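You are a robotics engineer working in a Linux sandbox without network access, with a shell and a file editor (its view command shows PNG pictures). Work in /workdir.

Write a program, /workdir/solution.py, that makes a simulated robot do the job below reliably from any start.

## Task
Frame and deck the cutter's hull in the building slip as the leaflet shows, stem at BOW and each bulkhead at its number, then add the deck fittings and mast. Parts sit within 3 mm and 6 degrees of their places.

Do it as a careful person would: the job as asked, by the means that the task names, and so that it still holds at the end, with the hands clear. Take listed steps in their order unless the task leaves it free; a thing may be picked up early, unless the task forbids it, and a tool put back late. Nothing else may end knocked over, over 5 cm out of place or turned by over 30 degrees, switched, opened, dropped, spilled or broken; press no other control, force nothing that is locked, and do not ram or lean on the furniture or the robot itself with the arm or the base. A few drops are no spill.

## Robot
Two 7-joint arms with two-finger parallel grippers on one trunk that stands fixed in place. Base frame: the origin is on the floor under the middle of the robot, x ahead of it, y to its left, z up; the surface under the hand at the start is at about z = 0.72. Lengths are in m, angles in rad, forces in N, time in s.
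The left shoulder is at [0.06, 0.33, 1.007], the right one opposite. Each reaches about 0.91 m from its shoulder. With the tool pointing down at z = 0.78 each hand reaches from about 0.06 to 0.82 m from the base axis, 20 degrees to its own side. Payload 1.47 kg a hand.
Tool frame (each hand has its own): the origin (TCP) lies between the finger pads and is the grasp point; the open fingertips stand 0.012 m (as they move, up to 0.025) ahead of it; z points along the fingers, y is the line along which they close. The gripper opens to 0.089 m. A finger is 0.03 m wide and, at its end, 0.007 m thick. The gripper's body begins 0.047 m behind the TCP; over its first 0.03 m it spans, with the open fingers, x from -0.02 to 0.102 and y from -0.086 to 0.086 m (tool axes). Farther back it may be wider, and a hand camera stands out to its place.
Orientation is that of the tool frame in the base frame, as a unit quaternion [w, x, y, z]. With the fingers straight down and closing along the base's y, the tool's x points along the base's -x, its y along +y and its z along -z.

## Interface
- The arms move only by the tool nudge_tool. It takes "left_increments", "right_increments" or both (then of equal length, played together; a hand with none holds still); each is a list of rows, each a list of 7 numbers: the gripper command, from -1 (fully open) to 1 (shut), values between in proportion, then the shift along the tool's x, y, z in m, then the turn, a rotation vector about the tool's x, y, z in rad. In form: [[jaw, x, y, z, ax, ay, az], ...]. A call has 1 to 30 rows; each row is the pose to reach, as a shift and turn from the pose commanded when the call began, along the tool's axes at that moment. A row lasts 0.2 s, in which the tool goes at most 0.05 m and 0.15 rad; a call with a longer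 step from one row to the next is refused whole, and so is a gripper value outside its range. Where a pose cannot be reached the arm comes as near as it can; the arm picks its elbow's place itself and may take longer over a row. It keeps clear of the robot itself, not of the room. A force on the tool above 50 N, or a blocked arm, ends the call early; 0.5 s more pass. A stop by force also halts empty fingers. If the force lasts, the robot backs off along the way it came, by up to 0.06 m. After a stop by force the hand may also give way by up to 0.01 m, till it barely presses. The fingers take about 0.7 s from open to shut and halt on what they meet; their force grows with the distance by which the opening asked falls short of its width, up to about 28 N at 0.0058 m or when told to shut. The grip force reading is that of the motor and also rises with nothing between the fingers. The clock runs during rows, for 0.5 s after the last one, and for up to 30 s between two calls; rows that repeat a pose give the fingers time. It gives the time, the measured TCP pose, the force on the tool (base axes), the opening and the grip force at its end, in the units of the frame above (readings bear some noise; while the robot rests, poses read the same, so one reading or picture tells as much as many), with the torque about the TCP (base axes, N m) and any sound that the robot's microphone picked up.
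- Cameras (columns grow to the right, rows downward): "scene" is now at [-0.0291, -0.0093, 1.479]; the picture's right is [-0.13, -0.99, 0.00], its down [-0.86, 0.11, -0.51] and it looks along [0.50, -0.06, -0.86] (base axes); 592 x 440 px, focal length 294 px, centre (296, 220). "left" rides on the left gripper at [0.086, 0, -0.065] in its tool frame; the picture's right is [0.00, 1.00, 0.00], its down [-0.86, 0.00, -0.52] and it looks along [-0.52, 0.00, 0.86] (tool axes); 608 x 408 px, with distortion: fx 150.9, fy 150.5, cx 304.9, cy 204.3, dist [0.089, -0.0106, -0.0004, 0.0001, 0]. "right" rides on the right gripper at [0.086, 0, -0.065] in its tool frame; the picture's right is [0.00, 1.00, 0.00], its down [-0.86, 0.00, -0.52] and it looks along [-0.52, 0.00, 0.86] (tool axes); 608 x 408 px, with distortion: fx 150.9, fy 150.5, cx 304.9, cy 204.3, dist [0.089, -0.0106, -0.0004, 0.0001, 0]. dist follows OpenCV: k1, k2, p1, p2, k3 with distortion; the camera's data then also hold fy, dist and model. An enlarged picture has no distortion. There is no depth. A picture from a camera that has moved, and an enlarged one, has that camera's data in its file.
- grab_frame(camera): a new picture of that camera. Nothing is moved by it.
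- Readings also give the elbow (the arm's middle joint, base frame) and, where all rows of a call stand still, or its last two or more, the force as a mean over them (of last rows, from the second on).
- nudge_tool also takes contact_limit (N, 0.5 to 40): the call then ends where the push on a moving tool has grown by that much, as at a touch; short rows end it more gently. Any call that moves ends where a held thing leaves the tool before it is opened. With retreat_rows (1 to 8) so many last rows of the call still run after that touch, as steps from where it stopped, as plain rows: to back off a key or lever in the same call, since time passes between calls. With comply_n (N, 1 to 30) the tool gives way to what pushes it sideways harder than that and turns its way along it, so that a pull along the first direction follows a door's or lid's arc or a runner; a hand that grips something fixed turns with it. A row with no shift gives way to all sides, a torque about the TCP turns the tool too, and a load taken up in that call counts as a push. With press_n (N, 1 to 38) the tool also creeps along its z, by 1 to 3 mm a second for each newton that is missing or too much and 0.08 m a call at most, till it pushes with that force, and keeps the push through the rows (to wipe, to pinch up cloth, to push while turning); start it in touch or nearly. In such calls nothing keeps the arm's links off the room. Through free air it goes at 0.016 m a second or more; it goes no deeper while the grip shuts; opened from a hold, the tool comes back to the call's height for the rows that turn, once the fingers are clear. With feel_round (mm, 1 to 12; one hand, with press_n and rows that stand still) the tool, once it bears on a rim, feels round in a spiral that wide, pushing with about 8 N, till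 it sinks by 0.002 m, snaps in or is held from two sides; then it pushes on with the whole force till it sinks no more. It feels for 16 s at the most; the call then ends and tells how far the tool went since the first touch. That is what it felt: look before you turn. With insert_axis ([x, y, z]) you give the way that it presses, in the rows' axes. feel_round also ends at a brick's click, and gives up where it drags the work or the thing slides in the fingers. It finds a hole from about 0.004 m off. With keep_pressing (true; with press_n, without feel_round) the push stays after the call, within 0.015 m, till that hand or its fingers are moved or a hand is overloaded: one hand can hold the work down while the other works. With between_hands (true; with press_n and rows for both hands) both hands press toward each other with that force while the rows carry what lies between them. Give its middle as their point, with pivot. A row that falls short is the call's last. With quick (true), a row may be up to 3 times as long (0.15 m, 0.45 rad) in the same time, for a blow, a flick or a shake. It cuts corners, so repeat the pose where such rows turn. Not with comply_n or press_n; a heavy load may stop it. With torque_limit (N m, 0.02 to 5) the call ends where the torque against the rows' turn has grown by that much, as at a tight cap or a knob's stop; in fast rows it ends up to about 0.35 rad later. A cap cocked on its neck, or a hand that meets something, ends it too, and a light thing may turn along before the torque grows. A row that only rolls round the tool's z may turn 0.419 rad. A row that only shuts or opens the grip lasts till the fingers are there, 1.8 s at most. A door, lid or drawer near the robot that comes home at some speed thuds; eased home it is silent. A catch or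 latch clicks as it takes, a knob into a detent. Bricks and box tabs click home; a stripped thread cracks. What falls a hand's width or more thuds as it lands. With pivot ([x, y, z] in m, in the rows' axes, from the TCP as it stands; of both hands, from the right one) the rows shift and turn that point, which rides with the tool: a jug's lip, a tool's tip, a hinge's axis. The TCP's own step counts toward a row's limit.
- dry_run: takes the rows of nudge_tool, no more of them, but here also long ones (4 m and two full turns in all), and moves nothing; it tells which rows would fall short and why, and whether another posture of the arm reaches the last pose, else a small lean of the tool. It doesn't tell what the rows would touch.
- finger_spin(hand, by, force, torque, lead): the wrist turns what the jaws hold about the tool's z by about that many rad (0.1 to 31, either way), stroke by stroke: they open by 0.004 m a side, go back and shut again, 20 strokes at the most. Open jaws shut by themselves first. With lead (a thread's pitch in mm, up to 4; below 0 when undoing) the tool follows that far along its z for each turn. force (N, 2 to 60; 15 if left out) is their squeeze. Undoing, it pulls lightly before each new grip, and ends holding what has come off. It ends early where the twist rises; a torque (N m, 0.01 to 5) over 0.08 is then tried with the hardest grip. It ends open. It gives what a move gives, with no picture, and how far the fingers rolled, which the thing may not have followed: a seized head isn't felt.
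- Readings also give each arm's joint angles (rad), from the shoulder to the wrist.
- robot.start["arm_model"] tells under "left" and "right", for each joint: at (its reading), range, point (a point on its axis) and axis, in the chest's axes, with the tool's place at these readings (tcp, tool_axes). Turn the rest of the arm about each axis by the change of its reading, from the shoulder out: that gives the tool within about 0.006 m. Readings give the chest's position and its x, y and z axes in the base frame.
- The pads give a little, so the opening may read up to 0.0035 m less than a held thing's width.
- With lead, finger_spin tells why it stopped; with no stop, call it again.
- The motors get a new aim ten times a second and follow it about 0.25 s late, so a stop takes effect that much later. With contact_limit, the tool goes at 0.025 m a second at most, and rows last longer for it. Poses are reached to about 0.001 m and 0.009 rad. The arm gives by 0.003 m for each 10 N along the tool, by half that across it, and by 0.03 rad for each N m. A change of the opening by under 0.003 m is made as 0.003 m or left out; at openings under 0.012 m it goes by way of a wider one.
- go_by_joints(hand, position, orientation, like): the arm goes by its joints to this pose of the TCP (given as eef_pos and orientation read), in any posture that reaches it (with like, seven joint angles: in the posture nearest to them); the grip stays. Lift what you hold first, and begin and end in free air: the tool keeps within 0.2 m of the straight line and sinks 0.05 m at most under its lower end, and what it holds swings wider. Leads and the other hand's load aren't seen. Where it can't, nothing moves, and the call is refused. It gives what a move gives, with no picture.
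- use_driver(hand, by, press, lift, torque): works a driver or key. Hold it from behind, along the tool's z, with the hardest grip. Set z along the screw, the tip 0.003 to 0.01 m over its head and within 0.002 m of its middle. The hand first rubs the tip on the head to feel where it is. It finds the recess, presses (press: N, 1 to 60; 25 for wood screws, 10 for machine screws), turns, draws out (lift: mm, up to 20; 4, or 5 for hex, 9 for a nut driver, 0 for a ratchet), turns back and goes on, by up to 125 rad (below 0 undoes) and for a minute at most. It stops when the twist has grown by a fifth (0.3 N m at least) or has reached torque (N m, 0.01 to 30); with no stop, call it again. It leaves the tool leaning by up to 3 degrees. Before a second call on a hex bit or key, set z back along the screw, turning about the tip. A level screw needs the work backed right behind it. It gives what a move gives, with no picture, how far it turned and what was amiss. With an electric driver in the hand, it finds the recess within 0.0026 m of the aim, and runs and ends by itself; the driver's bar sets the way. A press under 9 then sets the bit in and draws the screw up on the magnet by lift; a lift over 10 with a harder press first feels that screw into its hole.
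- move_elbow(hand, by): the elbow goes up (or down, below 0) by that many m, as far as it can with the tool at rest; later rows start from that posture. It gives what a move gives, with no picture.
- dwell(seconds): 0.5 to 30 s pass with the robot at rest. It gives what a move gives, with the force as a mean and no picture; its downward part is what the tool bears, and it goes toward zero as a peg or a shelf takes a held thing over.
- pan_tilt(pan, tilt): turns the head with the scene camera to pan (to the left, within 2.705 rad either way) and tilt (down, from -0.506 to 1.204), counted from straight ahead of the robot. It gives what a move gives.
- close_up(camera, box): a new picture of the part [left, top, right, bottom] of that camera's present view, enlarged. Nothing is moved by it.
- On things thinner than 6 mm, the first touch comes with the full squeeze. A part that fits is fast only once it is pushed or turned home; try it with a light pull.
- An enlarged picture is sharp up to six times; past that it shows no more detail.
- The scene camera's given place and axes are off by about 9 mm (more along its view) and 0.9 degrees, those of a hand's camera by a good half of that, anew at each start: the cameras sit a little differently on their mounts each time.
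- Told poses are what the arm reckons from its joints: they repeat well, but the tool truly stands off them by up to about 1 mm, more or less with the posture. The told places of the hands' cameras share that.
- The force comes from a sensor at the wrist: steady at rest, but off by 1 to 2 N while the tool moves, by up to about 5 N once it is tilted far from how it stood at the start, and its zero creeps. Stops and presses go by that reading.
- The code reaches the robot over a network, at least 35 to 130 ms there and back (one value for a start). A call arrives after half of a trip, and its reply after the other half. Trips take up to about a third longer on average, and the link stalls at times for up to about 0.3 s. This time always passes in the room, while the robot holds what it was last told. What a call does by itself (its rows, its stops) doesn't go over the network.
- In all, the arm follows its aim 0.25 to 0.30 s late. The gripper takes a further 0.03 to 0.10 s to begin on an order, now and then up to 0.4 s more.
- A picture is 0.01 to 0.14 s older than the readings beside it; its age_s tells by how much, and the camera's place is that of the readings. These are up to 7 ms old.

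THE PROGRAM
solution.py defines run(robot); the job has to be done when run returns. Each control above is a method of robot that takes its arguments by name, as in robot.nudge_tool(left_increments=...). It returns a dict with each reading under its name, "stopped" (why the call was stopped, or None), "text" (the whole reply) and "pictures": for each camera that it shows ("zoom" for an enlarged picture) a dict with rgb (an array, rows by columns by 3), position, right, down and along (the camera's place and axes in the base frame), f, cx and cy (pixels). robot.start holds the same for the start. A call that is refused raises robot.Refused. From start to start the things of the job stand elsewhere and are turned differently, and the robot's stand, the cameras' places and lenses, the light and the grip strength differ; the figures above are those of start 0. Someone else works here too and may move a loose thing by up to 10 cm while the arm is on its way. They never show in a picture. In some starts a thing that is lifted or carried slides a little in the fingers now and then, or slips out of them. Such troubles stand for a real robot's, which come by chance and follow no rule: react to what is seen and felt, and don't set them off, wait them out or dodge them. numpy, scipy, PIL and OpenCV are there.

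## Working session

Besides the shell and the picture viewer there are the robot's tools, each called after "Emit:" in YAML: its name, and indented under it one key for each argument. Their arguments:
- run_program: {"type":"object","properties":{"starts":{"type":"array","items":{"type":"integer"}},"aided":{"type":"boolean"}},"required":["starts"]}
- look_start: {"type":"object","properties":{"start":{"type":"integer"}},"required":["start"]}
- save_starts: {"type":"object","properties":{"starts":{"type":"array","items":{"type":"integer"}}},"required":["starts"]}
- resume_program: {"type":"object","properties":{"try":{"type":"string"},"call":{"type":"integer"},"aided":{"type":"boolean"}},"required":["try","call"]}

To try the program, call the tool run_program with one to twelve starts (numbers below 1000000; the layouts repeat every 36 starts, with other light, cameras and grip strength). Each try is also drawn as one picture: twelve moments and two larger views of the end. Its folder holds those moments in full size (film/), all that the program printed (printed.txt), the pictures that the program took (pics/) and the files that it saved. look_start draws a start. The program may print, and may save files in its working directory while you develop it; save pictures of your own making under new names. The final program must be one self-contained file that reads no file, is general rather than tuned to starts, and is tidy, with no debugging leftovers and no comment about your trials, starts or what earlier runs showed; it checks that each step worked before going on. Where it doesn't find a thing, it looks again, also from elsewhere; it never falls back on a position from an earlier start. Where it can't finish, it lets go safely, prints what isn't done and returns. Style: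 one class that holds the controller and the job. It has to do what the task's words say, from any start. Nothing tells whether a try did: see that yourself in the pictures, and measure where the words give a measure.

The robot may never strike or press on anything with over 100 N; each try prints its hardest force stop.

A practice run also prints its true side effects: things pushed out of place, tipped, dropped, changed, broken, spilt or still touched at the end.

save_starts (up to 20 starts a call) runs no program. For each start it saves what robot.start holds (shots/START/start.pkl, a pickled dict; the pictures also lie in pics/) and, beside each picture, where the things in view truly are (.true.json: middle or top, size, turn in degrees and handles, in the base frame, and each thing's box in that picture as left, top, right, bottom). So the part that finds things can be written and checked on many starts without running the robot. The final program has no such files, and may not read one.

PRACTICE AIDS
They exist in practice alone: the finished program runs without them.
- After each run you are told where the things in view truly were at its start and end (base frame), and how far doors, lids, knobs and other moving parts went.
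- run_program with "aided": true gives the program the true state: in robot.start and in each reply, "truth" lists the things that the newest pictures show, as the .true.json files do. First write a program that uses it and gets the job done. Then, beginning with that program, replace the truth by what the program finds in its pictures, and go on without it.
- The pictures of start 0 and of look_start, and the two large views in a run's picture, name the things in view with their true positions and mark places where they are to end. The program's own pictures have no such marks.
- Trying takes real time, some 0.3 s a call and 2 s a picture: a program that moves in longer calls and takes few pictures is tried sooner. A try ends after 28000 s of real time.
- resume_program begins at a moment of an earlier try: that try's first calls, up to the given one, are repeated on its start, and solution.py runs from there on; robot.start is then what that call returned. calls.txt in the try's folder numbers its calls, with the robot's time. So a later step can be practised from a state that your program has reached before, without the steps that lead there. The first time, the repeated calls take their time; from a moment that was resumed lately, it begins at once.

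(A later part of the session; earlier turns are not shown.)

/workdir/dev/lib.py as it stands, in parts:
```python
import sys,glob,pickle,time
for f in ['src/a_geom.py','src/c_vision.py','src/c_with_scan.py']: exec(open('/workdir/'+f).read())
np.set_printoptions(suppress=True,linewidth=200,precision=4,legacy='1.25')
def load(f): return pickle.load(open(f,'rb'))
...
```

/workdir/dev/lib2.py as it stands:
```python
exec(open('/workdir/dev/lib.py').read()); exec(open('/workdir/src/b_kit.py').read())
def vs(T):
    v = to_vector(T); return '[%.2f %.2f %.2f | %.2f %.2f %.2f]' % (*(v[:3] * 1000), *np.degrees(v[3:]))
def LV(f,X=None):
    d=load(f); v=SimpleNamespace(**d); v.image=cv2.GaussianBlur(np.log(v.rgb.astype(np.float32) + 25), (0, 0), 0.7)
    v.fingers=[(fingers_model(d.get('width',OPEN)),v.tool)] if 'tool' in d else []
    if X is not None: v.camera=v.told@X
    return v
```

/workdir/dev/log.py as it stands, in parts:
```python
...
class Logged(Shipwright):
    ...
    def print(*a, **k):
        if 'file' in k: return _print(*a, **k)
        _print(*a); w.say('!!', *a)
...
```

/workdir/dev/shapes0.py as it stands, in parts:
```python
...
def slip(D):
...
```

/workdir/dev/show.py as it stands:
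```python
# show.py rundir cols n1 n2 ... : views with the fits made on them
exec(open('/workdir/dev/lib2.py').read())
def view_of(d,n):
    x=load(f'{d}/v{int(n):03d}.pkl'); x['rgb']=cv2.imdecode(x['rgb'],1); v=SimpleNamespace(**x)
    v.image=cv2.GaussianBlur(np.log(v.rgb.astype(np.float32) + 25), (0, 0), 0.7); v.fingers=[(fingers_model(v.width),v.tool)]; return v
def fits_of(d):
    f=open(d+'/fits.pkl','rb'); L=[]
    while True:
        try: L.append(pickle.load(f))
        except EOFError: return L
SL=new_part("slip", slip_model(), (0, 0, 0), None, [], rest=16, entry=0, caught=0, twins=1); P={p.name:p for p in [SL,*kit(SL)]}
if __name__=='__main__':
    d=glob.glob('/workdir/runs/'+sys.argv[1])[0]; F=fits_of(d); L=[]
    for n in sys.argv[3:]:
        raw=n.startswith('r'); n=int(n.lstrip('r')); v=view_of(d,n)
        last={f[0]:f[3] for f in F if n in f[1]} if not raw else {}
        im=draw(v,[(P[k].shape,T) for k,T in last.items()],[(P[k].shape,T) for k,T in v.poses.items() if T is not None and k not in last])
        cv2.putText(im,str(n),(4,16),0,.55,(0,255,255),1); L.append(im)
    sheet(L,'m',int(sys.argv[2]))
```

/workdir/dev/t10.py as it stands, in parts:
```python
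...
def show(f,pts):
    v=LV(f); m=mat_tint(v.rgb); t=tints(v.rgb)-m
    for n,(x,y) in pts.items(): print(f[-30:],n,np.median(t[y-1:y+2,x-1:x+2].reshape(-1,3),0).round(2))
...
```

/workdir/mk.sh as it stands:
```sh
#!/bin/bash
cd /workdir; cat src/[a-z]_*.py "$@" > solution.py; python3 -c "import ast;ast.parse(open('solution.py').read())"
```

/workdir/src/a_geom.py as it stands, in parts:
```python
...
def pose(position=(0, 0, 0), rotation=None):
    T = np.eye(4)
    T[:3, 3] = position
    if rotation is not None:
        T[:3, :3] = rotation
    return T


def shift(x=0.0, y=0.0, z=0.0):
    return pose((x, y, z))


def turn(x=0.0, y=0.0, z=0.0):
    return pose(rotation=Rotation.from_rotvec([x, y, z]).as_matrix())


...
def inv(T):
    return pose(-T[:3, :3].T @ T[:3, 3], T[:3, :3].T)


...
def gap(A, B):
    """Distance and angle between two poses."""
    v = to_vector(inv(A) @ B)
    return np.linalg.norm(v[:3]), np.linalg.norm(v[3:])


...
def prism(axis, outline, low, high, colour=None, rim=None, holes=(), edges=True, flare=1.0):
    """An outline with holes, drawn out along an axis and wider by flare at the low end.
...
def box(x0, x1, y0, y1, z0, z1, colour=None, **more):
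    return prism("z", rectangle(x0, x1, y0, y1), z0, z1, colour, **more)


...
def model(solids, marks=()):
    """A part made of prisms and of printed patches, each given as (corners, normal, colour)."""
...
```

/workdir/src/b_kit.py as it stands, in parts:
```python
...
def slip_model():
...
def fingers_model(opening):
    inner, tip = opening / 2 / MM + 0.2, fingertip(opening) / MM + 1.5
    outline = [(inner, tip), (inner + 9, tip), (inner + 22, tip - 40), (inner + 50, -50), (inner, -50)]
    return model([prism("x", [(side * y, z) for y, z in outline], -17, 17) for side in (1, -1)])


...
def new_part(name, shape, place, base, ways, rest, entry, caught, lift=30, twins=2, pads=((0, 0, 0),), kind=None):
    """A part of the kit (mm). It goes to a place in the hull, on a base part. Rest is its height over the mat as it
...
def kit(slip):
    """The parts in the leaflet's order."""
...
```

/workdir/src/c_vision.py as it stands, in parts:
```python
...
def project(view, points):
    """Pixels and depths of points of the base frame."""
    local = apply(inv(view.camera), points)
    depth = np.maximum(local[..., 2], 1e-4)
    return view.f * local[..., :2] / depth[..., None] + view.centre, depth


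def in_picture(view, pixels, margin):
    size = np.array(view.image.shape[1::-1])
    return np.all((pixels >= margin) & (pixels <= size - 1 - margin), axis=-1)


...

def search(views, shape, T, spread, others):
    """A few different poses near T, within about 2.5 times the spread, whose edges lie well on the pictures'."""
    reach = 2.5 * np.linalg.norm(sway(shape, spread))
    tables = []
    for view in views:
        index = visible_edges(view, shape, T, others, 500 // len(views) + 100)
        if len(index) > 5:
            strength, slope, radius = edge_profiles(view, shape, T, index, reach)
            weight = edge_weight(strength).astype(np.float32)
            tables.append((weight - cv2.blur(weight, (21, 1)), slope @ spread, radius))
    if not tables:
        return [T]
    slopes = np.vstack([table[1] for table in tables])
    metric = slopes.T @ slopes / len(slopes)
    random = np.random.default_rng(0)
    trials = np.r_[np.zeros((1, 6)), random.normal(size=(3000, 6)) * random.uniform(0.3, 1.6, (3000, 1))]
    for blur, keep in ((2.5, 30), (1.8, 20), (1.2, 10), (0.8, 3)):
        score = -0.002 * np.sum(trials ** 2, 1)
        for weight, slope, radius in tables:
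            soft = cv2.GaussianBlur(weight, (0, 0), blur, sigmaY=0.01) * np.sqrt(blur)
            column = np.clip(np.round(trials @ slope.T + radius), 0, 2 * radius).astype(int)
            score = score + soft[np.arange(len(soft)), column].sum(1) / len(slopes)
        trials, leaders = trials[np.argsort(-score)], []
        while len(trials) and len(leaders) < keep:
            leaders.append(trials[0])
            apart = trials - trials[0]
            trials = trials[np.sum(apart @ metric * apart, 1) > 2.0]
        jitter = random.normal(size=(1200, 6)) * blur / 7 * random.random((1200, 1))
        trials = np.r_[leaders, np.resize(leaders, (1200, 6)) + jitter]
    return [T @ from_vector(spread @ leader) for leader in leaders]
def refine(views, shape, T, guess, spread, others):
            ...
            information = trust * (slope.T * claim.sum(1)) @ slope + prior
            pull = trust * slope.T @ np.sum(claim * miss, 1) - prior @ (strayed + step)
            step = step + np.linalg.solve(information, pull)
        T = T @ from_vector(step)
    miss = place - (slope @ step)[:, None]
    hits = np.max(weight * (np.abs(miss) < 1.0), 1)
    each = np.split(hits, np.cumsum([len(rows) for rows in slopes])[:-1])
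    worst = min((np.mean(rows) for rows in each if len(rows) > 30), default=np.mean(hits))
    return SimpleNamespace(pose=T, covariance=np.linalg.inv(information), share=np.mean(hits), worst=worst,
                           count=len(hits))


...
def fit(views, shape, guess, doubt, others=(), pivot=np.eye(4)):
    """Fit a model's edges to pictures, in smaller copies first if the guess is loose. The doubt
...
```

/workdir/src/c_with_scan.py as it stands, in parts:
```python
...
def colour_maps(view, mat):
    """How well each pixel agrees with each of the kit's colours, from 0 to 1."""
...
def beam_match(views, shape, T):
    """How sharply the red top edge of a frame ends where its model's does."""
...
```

View /workdir/pics/m.png

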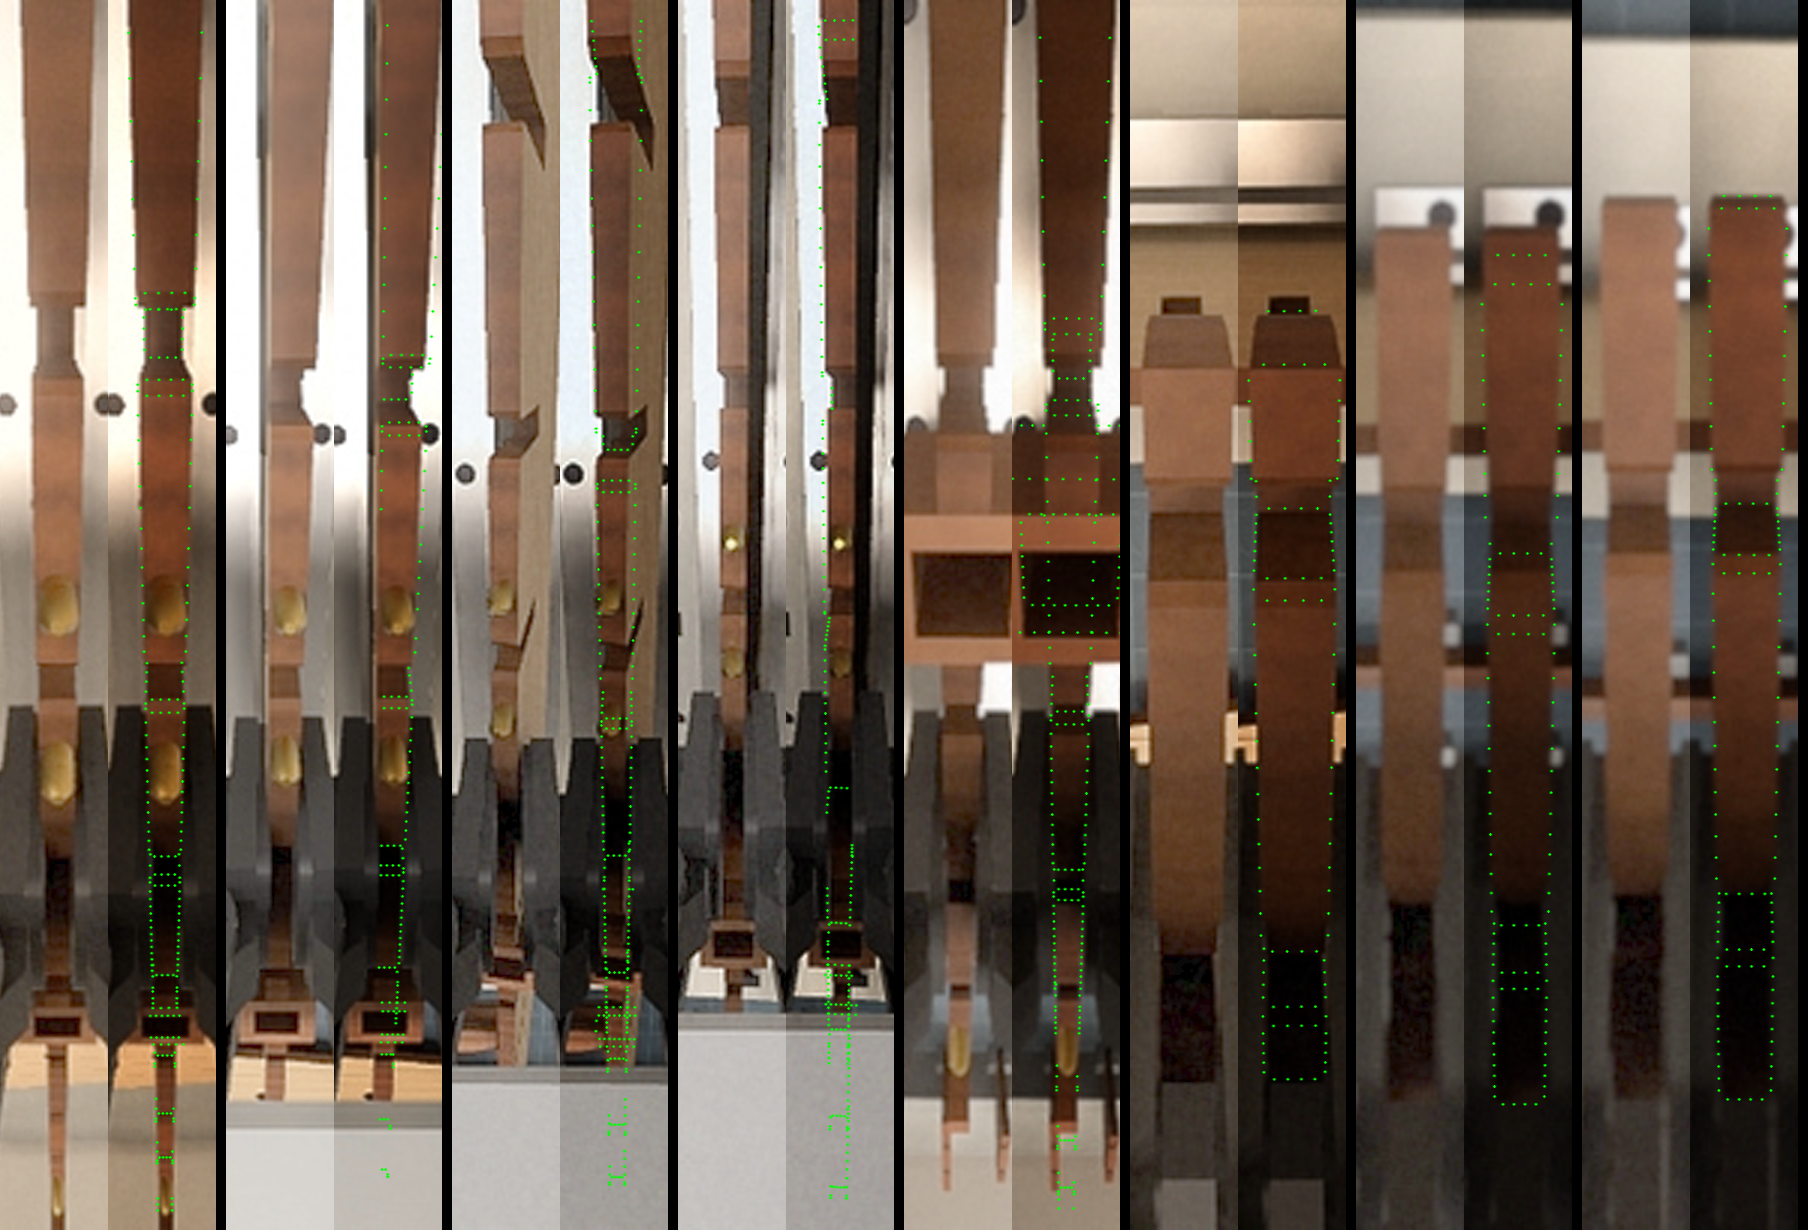

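```bash
cd /workdir; grep "identify" runs/014_start0/log.txt | cut -c1-150; grep "creep left" runs/014_start15/log.txt | tail -1; python3 - <<'E'
exec(open('/workdir/dev/show.py').read().split("if __name__")[0])
for n in (0,8,15,29):
    s=load(sorted(glob.glob(f'runs/014_start{n}/state*.pkl'))[0]); print(n,s['mat'])
print(load('runs/013_start0/cal.pkl')[0])
E
python3 dev/show.py 014_start0 4 r1 r16 r17 r18 r19 r20 r21 r22 r23 r24 27 36
```

```text
 102  144.7 identify keel -> ('keel', '[547.07 -126.10 731.73 | 0.04 -0.17 -89.95]')
 102  144.7 identify fore deck -> ('fore deck', '[461.97 -461.44 745.68 | -0.21 0.22 0.11]')
 102  144.7 identify aft deck -> ('aft deck', '[306.52 -302.51 746.45 | -0.22 0.42 -89.85]')
 102  144.7 identify port stringer -> ('port stringer', '[356.77 -32.42 746.62 | -0.43 0.66 -90.06]')
 102  144.7 identify starboard stringer -> ('starboard stringer', '[318.68 -32.11 746.54 | -1.13 1.22 -90.00]')
 102  144.7 identify mast -> ('mast', '[534.70 -352.12 730.80 | -0.35 -0.23 -63.79]')
 102  144.7 identify bulkhead 5 -> ('bulkhead 5', '[556.75 244.48 783.36 | 0.01 -0.10 -0.13]')
 102  144.7 identify bulkhead 4 -> ('bulkhead 4', '[454.91 244.71 782.90 | 0.29 0.31 0.04]')
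 102  144.7 identify bulkhead 6 -> ('bulkhead 6', '[353.08 244.90 782.98 | 0.46 0.07 -0.12]')
 102  144.7 identify bulkhead 3 -> ('bulkhead 3', '[285.04 244.75 783.07 | 0.35 0.43 -0.11]')
 102  144.7 identify bulkhead 7 -> ('bulkhead 7', '[488.91 244.50 783.28 | 0.16 0.15 0.16]')
 102  144.7 identify bulkhead 2 -> ('bulkhead 8', '[319.03 244.68 783.56 | 1.11 -0.04 -0.17]')
 102  144.7 identify bulkhead 8 -> ('transom', '[522.93 253.85 782.54 | -0.16 -0.00 -0.09]')
 102  144.7 identify bulkhead 9 -> ('bulkhead 9', '[421.01 244.71 783.29 | 0.27 0.47 -0.16]')
 102  144.7 identify bulkhead 1 -> ('bulkhead 1', '[386.99 244.87 783.01 | 0.35 -0.30 -0.09]')
 102  144.7 identify transom -> [512.57 142.63 783.00 | 0.00 0.00 89.37]
 102  144.7 identify transom -> [300.68 -459.00 783.00 | 0.00 0.00 42.89]
 102  144.7 identify transom -> ('bulkhead 2', '[548.51 50.08 783.17 | 0.39 2.35 1.00]')
 282  466.1    creep left 23.98 F [-0.3  0.2 -0.9] w 4.8
0 {'right': array([0.0235, 0.0586, 4.4811], dtype=float32), 'left': array([-0.1176,  0.0277,  4.466 ], dtype=float32)}
8 {'right': array([-0.0913,  0.0162,  4.4175], dtype=float32), 'left': array([-0.0796, -0.008 ,  4.4068], dtype=float32)}
15 {'right': array([-0.1263,  0.0123,  4.5005], dtype=float32), 'left': array([-0.1184,  0.004 ,  4.5198], dtype=float32)}
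29 {'right': array([-0.0502,  0.0291,  4.5072], dtype=float32), 'left': array([-0.0512,  0.009 ,  4.3922], dtype=float32)}
{'right': array([0.0224, 0.0586, 4.4795], dtype=float32), 'left': array([-0.1182,  0.0276,  4.4349], dtype=float32)}
```

View /workdir/pics/m.png

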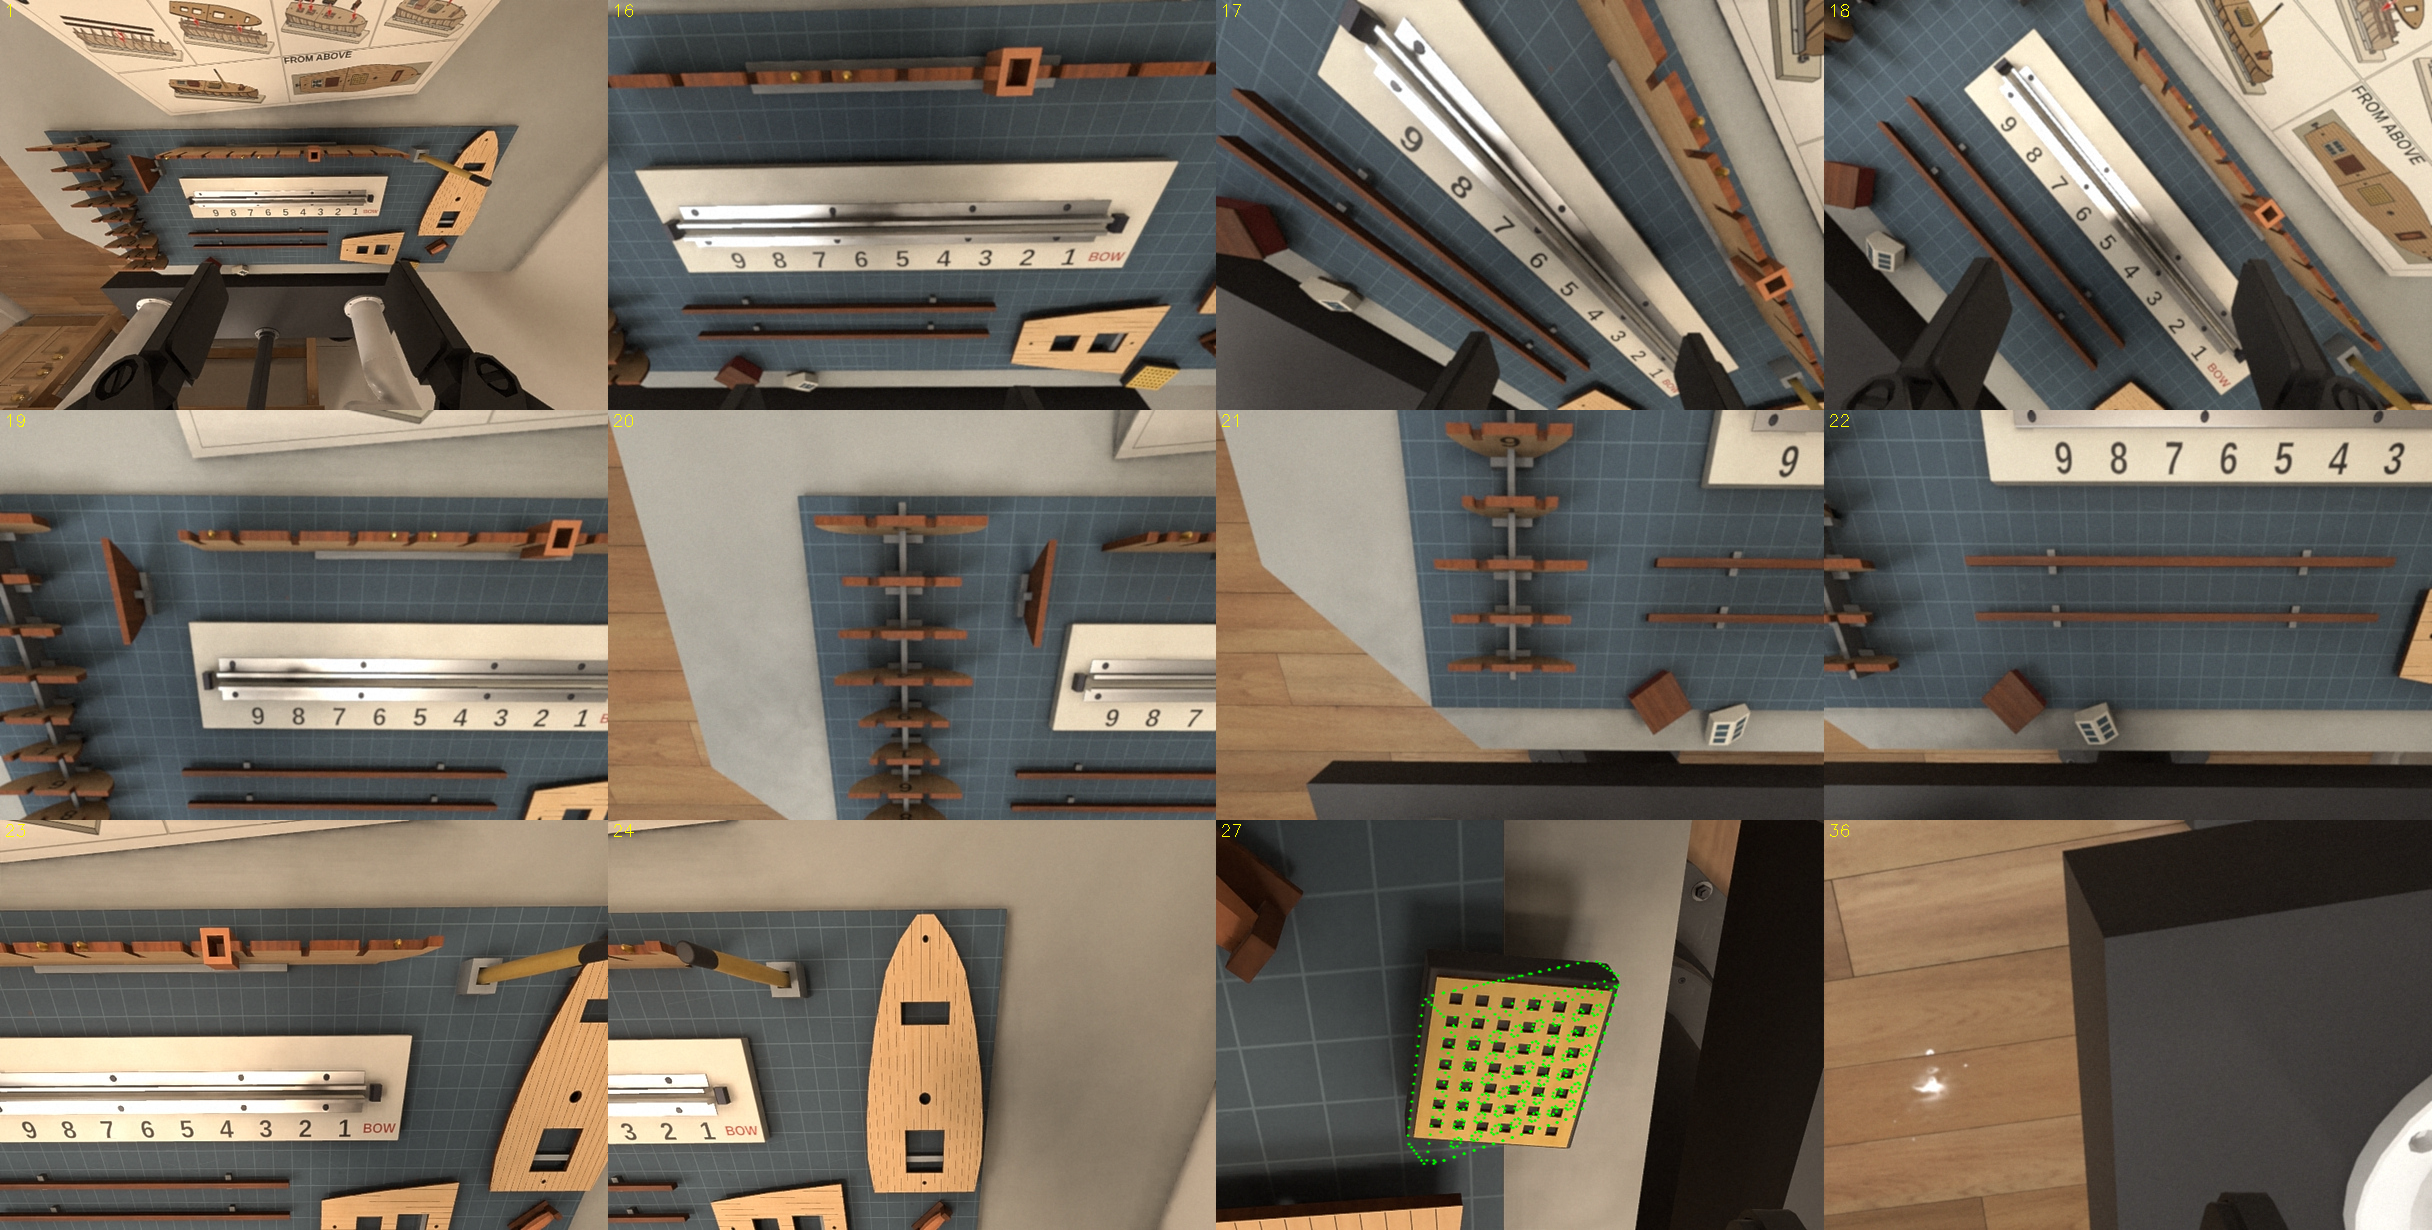

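```bash
cd /workdir
cat > dev/replay.py <<'E'
exec(open('/workdir/dev/show.py').read().split("if __name__")[0])
exec(''.join(open(f).read() for f in sorted(glob.glob('/workdir/src/[d-z]_*.py'))))
import re
class Replay(Shipwright):
    def __init__(s,name):
        s.d=glob.glob('/workdir/runs/'+name)[0]; s.slip=new_part("slip", slip_model(), (0, 0, 0), None, [], rest=16, entry=0, caught=0, twins=1); s.parts=kit(s.slip); s.busy=s.load=None
        s.P={p.name:p for p in s.parts}
        if name.startswith('013'):
            s.mat,s.correction,s.slip.pose=load(s.d+'/cal.pkl'); s.V=[LV(s.d+f'/over{i}.pkl') for i in range(8)]
        else:
            st=load(sorted(glob.glob(s.d+'/state*.pkl'))[0]); s.mat=st['mat']; s.slip.pose=st['parts']['slip']['pose']
            n=int(re.search(r'make_out \w+ v\[(\d+)',open(s.d+'/log.txt').read())[1]); s.V=[view_of(s.d,k) for k in range(n-8,n)]
        o=np.round((s.slip.pose[:2,3]-(.45,-.0918))/.05)*.05; Y=turn(z=-np.pi/2)
        s.true={'keel':shift(.548,-.0918,.729)@Y,'transom':shift(.515,.143,.783)@Y,'aft deck':shift(.307,-.303,.746)@Y,'fore deck':shift(.462,-.462,.746),'port stringer':shift(.358,-.032,.747)@Y,'starboard stringer':shift(.32,-.032,.747)@Y,'mast':shift(.535,-.352,.7305)}
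        s.true.update({f'bulkhead {n}':shift(.286+.034*i,.245,.783) for i,n in enumerate((3,8,6,1,9,4,7,2,5))}); s.true={k:shift(*o)@T for k,T in s.true.items()}
    def overview(s):
        for v in s.V: v.maps=colour_maps(v,s.mat[v.hand])
        return s.V
E
cat > dev/t17.py <<'E'
exec(open('/workdir/dev/replay.py').read())
for name in sys.argv[1:]:
    w=Replay(name); V=w.overview(); print('##',name)
    k=w.P['keel']
    for nm,way in (('true',np.eye(4)),('rev',turn(z=np.pi)),('+38',shift(.038)),('-38',shift(-.038)),('mir',shift(.13)@turn(z=np.pi))):
        f=fit(V,k.shape,w.true['keel']@way,(5,3,2,1,1,1)); print('keel',nm,'%.2f'%f.share,f.count,end='; ')
    print()
    frames=sorted([p for p in w.parts if p.kind=='frame'],key=lambda p:p.shape.corners[:,1].max())
    for i,p in enumerate(frames):
        T=w.true[p.name]; U=[v for v in V if in_picture(v, project(v, T[:3, 3])[0], -40)]; out=[]
        for q in frames[max(0,i-2):i+3]:
            f=fit(U,q.shape,T@shift(y=.002),(2,7,.7,.7,.7,1.5)); out.append('%s%s %.2f+%.2f(%.0f)'%('*' if q is p else '',q.name[-1],f.share,beam_match(U,q.shape,f.pose),1000*gap(T,f.pose)[0]))
        print(len(U),'  '.join(out),flush=True)
E
export OMP_NUM_THREADS=1; python3 dev/t17.py 014_start0 > /tmp/a & python3 dev/t17.py 014_start29 > /tmp/b; wait; cat /tmp/a /tmp/b
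```

```text
## 014_start0
keel true 0.83 1232; keel rev 0.52 1209; keel +38 0.68 1180; keel -38 0.66 1258; keel mir 0.62 1302; 
3 *1 0.76+0.34(1)  m 0.57+0.19(2)  9 0.58+0.00(1)
2 1 0.64+0.10(1)  *m 0.79+0.38(1)  9 0.58+0.20(7)  2 0.46+0.07(9)
3 1 0.53+0.00(1)  m 0.54+0.19(5)  *9 0.75+0.37(1)  2 0.55+0.01(1)  8 0.57+0.00(1)
2 m 0.98+0.19(9)  9 0.78+0.19(4)  *2 0.77+0.38(1)  8 0.77+0.19(2)  7 0.71+0.15(8)
4 9 0.66+-0.00(2)  2 0.80+0.14(2)  *8 0.83+0.38(1)  7 0.58+0.00(2)  3 0.52+0.18(6)
2 2 0.72+-0.00(1)  8 0.76+0.02(4)  *7 0.74+0.01(4)  3 0.60+0.21(2)  6 0.66+0.03(8)
4 8 0.66+0.18(7)  7 0.77+0.13(1)  *3 0.84+0.34(1)  6 0.74+0.07(1)  4 0.71+-0.00(1)
3 7 0.66+0.00(1)  3 0.74+0.03(1)  *6 0.81+0.35(1)  4 0.63+0.19(1)  5 0.60+0.01(1)
2 3 0.60+0.01(1)  6 0.65+0.13(1)  *4 0.75+0.35(1)  5 0.70+0.17(3)
1 6 0.69+0.00(2)  4 0.81+0.19(2)  *5 0.94+0.43(1)
## 014_start29
keel true 0.85 1234; keel rev 0.49 1167; keel +38 0.67 1186; keel -38 0.66 1261; keel mir 0.63 1303; 
3 *1 0.81+0.36(1)  m 0.63+0.19(1)  9 0.63+-0.00(1)
2 1 0.65+0.10(0)  *m 0.82+0.42(0)  9 0.58+0.23(6)  2 0.44+0.11(10)
3 1 0.61+-0.01(1)  m 0.55+0.20(5)  *9 0.80+0.40(1)  2 0.59+0.00(1)  8 0.60+0.00(1)
2 m 0.99+0.22(9)  9 0.82+0.01(1)  *2 0.99+0.42(1)  8 0.84+0.23(2)  7 0.81+0.00(1)
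4 9 0.62+-0.00(2)  2 0.82+0.15(2)  *8 0.86+0.39(1)  7 0.59+0.01(2)  3 0.54+0.00(2)
2 2 0.82+0.01(1)  8 0.81+-0.00(1)  *7 0.84+0.40(1)  3 0.72+0.20(2)  6 0.68+0.01(8)
4 8 0.64+-0.00(0)  7 0.79+0.16(1)  *3 0.84+0.39(0)  6 0.74+0.19(3)  4 0.70+-0.00(1)
4 7 0.68+-0.01(0)  3 0.75+0.03(0)  *6 0.84+0.38(1)  4 0.71+0.16(1)  5 0.65+0.01(1)
2 3 0.70+-0.01(1)  6 0.76+0.16(1)  *4 0.85+0.36(1)  5 0.79+0.19(2)
1 6 0.70+0.23(4)  4 0.83+0.21(2)  *5 0.93+0.45(1)
```

```bash
cd /workdir; cp -r src /tmp/src_014; python3 - <<'E'
s=open('src/c_vision.py').read()
s=s.replace('''def search(views,''','''def importance(slopes):
    """Weights of edge points, more for the few that tell what the many others leave open."""
    leverage = np.sum(slopes @ np.linalg.inv(slopes.T @ slopes + 30 * np.eye(6)) * slopes, 1)
    weights = np.sqrt(leverage / (leverage.mean() + 1e-9) + 1e-9)
    weights = np.minimum(weights ** POW, 6)
    return weights / weights.sum()

POW=1.5
def search(views,''')
s=s.replace('''    metric = slopes.T @ slopes / len(slopes)
''','''    counts = importance(slopes)
    metric = (slopes.T * counts) @ slopes
    counts = np.split(counts, np.cumsum([len(table[1]) for table in tables])[:-1])
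''')
s=s.replace('''        for weight, slope, radius in tables:
            soft''','''        for (weight, slope, radius), count in zip(tables, counts):
            soft''')
s=s.replace("column].sum(1) / len(slopes)","column] @ count")
s=s.replace('''    return SimpleNamespace(pose=T, covariance=np.linalg.inv(information), share=np.mean(hits), worst=worst,
                           count=len(hits))''','''    return SimpleNamespace(pose=T, covariance=np.linalg.inv(information), share=hits @ importance(slope @ spread),
                           worst=worst, count=len(hits))''')
open('src/c_vision.py','w').write(s)
s=open('src/b_kit.py').read()
s=s.replace('''    return model([prism("x", [(side * y, z) for y, z in outline], -17, 17) for side in (1, -1)])''','''    return model([box(-42, 42, -45, 45, -130, -47),
                  *[prism("x", [(side * y, z) for y, z in outline], -17, 17) for side in (1, -1)]])''')
open('src/b_kit.py','w').write(s)
E
cat > dev/t18.py <<'E'
exec(open('/workdir/dev/replay.py').read())
for name,ns,nm in (('014_start0',(86,87),'bulkhead 1'),('014_start15',(42,43),'bulkhead 1'),('014_start15',(47,48),'bulkhead 2'),('014_start0',(100,101,102),'transom')):
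    w=Replay(name); V=[view_of(w.d,n) for n in ns]
    frames=sorted([p for p in w.parts if p.kind=='frame'],key=lambda p:p.shape.corners[:,1].max())
    T=w.true[nm]; out=[]; t=time.time()
    for q in frames[:7]:
        f=fit(V,q.shape,T@shift(y=.006),(2,7,1,1,1,1.5)); out.append('%s%s %.2f+%.2f(%.0f)'%('*' if q.name==nm else '',q.name[-1],f.share,beam_match(V,q.shape,f.pose),1000*gap(T,f.pose)[0]))
    print('  '.join(out),round(time.time()-t,1),flush=True)
E
export OMP_NUM_THREADS=1; python3 dev/t17.py 014_start0 > /tmp/a & python3 dev/t18.py > /tmp/b; wait; cat /tmp/a /tmp/b
```

```text
## 014_start0
keel true 0.82 1231; keel rev 0.52 1209; keel +38 0.63 1177; keel -38 0.57 1256; keel mir 0.59 1295; 
3 *1 0.79+0.34(1)  m 0.55+0.19(2)  9 0.60+0.00(1)
2 1 0.65+0.10(1)  *m 0.81+0.38(1)  9 0.58+0.20(7)  2 0.44+0.09(9)
3 1 0.53+0.00(1)  m 0.51+0.17(5)  *9 0.77+0.37(1)  2 0.53+0.01(1)  8 0.56+0.00(1)
2 m 0.98+0.19(9)  9 0.72+0.18(3)  *2 0.83+0.38(1)  8 0.73+0.20(2)  7 0.73+0.19(6)
4 9 0.65+-0.00(2)  2 0.78+0.14(2)  *8 0.89+0.38(1)  7 0.62+0.00(2)  3 0.54+0.12(8)
2 2 0.71+-0.00(1)  8 0.73+0.02(4)  *7 0.72+0.37(1)  3 0.59+0.20(2)  6 0.58+0.01(2)
4 8 0.59+0.00(1)  7 0.74+0.13(1)  *3 0.86+0.34(1)  6 0.66+0.08(1)  4 0.66+-0.00(1)
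3 7 0.68+0.00(1)  3 0.75+0.03(1)  *6 0.81+0.35(1)  4 0.64+0.19(1)  5 0.62+0.01(1)
2 3 0.58+0.08(3)  6 0.64+0.13(1)  *4 0.77+0.35(1)  5 0.69+0.17(3)
1 6 0.68+0.23(4)  4 0.74+0.19(2)  *5 0.95+0.43(1)
*1 0.76+0.51(2)  m 0.47+0.09(2)  9 0.55+-0.00(2)  2 0.55+0.00(2)  8 0.50+0.00(2)  7 0.51+0.00(2)  3 0.52+0.00(2) 1.5
*1 0.70+0.50(1)  m 0.40+0.00(1)  9 0.46+0.00(1)  2 0.30+0.00(12)  8 0.32+0.00(13)  7 0.34+0.00(18)  3 0.37+0.00(1) 1.4
1 0.46+-0.03(7)  m 0.50+-0.15(10)  9 0.49+-0.00(7)  *2 0.77+0.51(0)  8 0.69+0.01(0)  7 0.57+0.00(0)  3 0.57+0.00(0) 1.6
1 0.52+0.04(1)  *m 0.69+0.52(1)  9 0.47+0.06(6)  2 0.45+0.19(8)  8 0.47+0.23(11)  7 0.43+0.26(14)  3 0.41+0.04(18) 2.2
```

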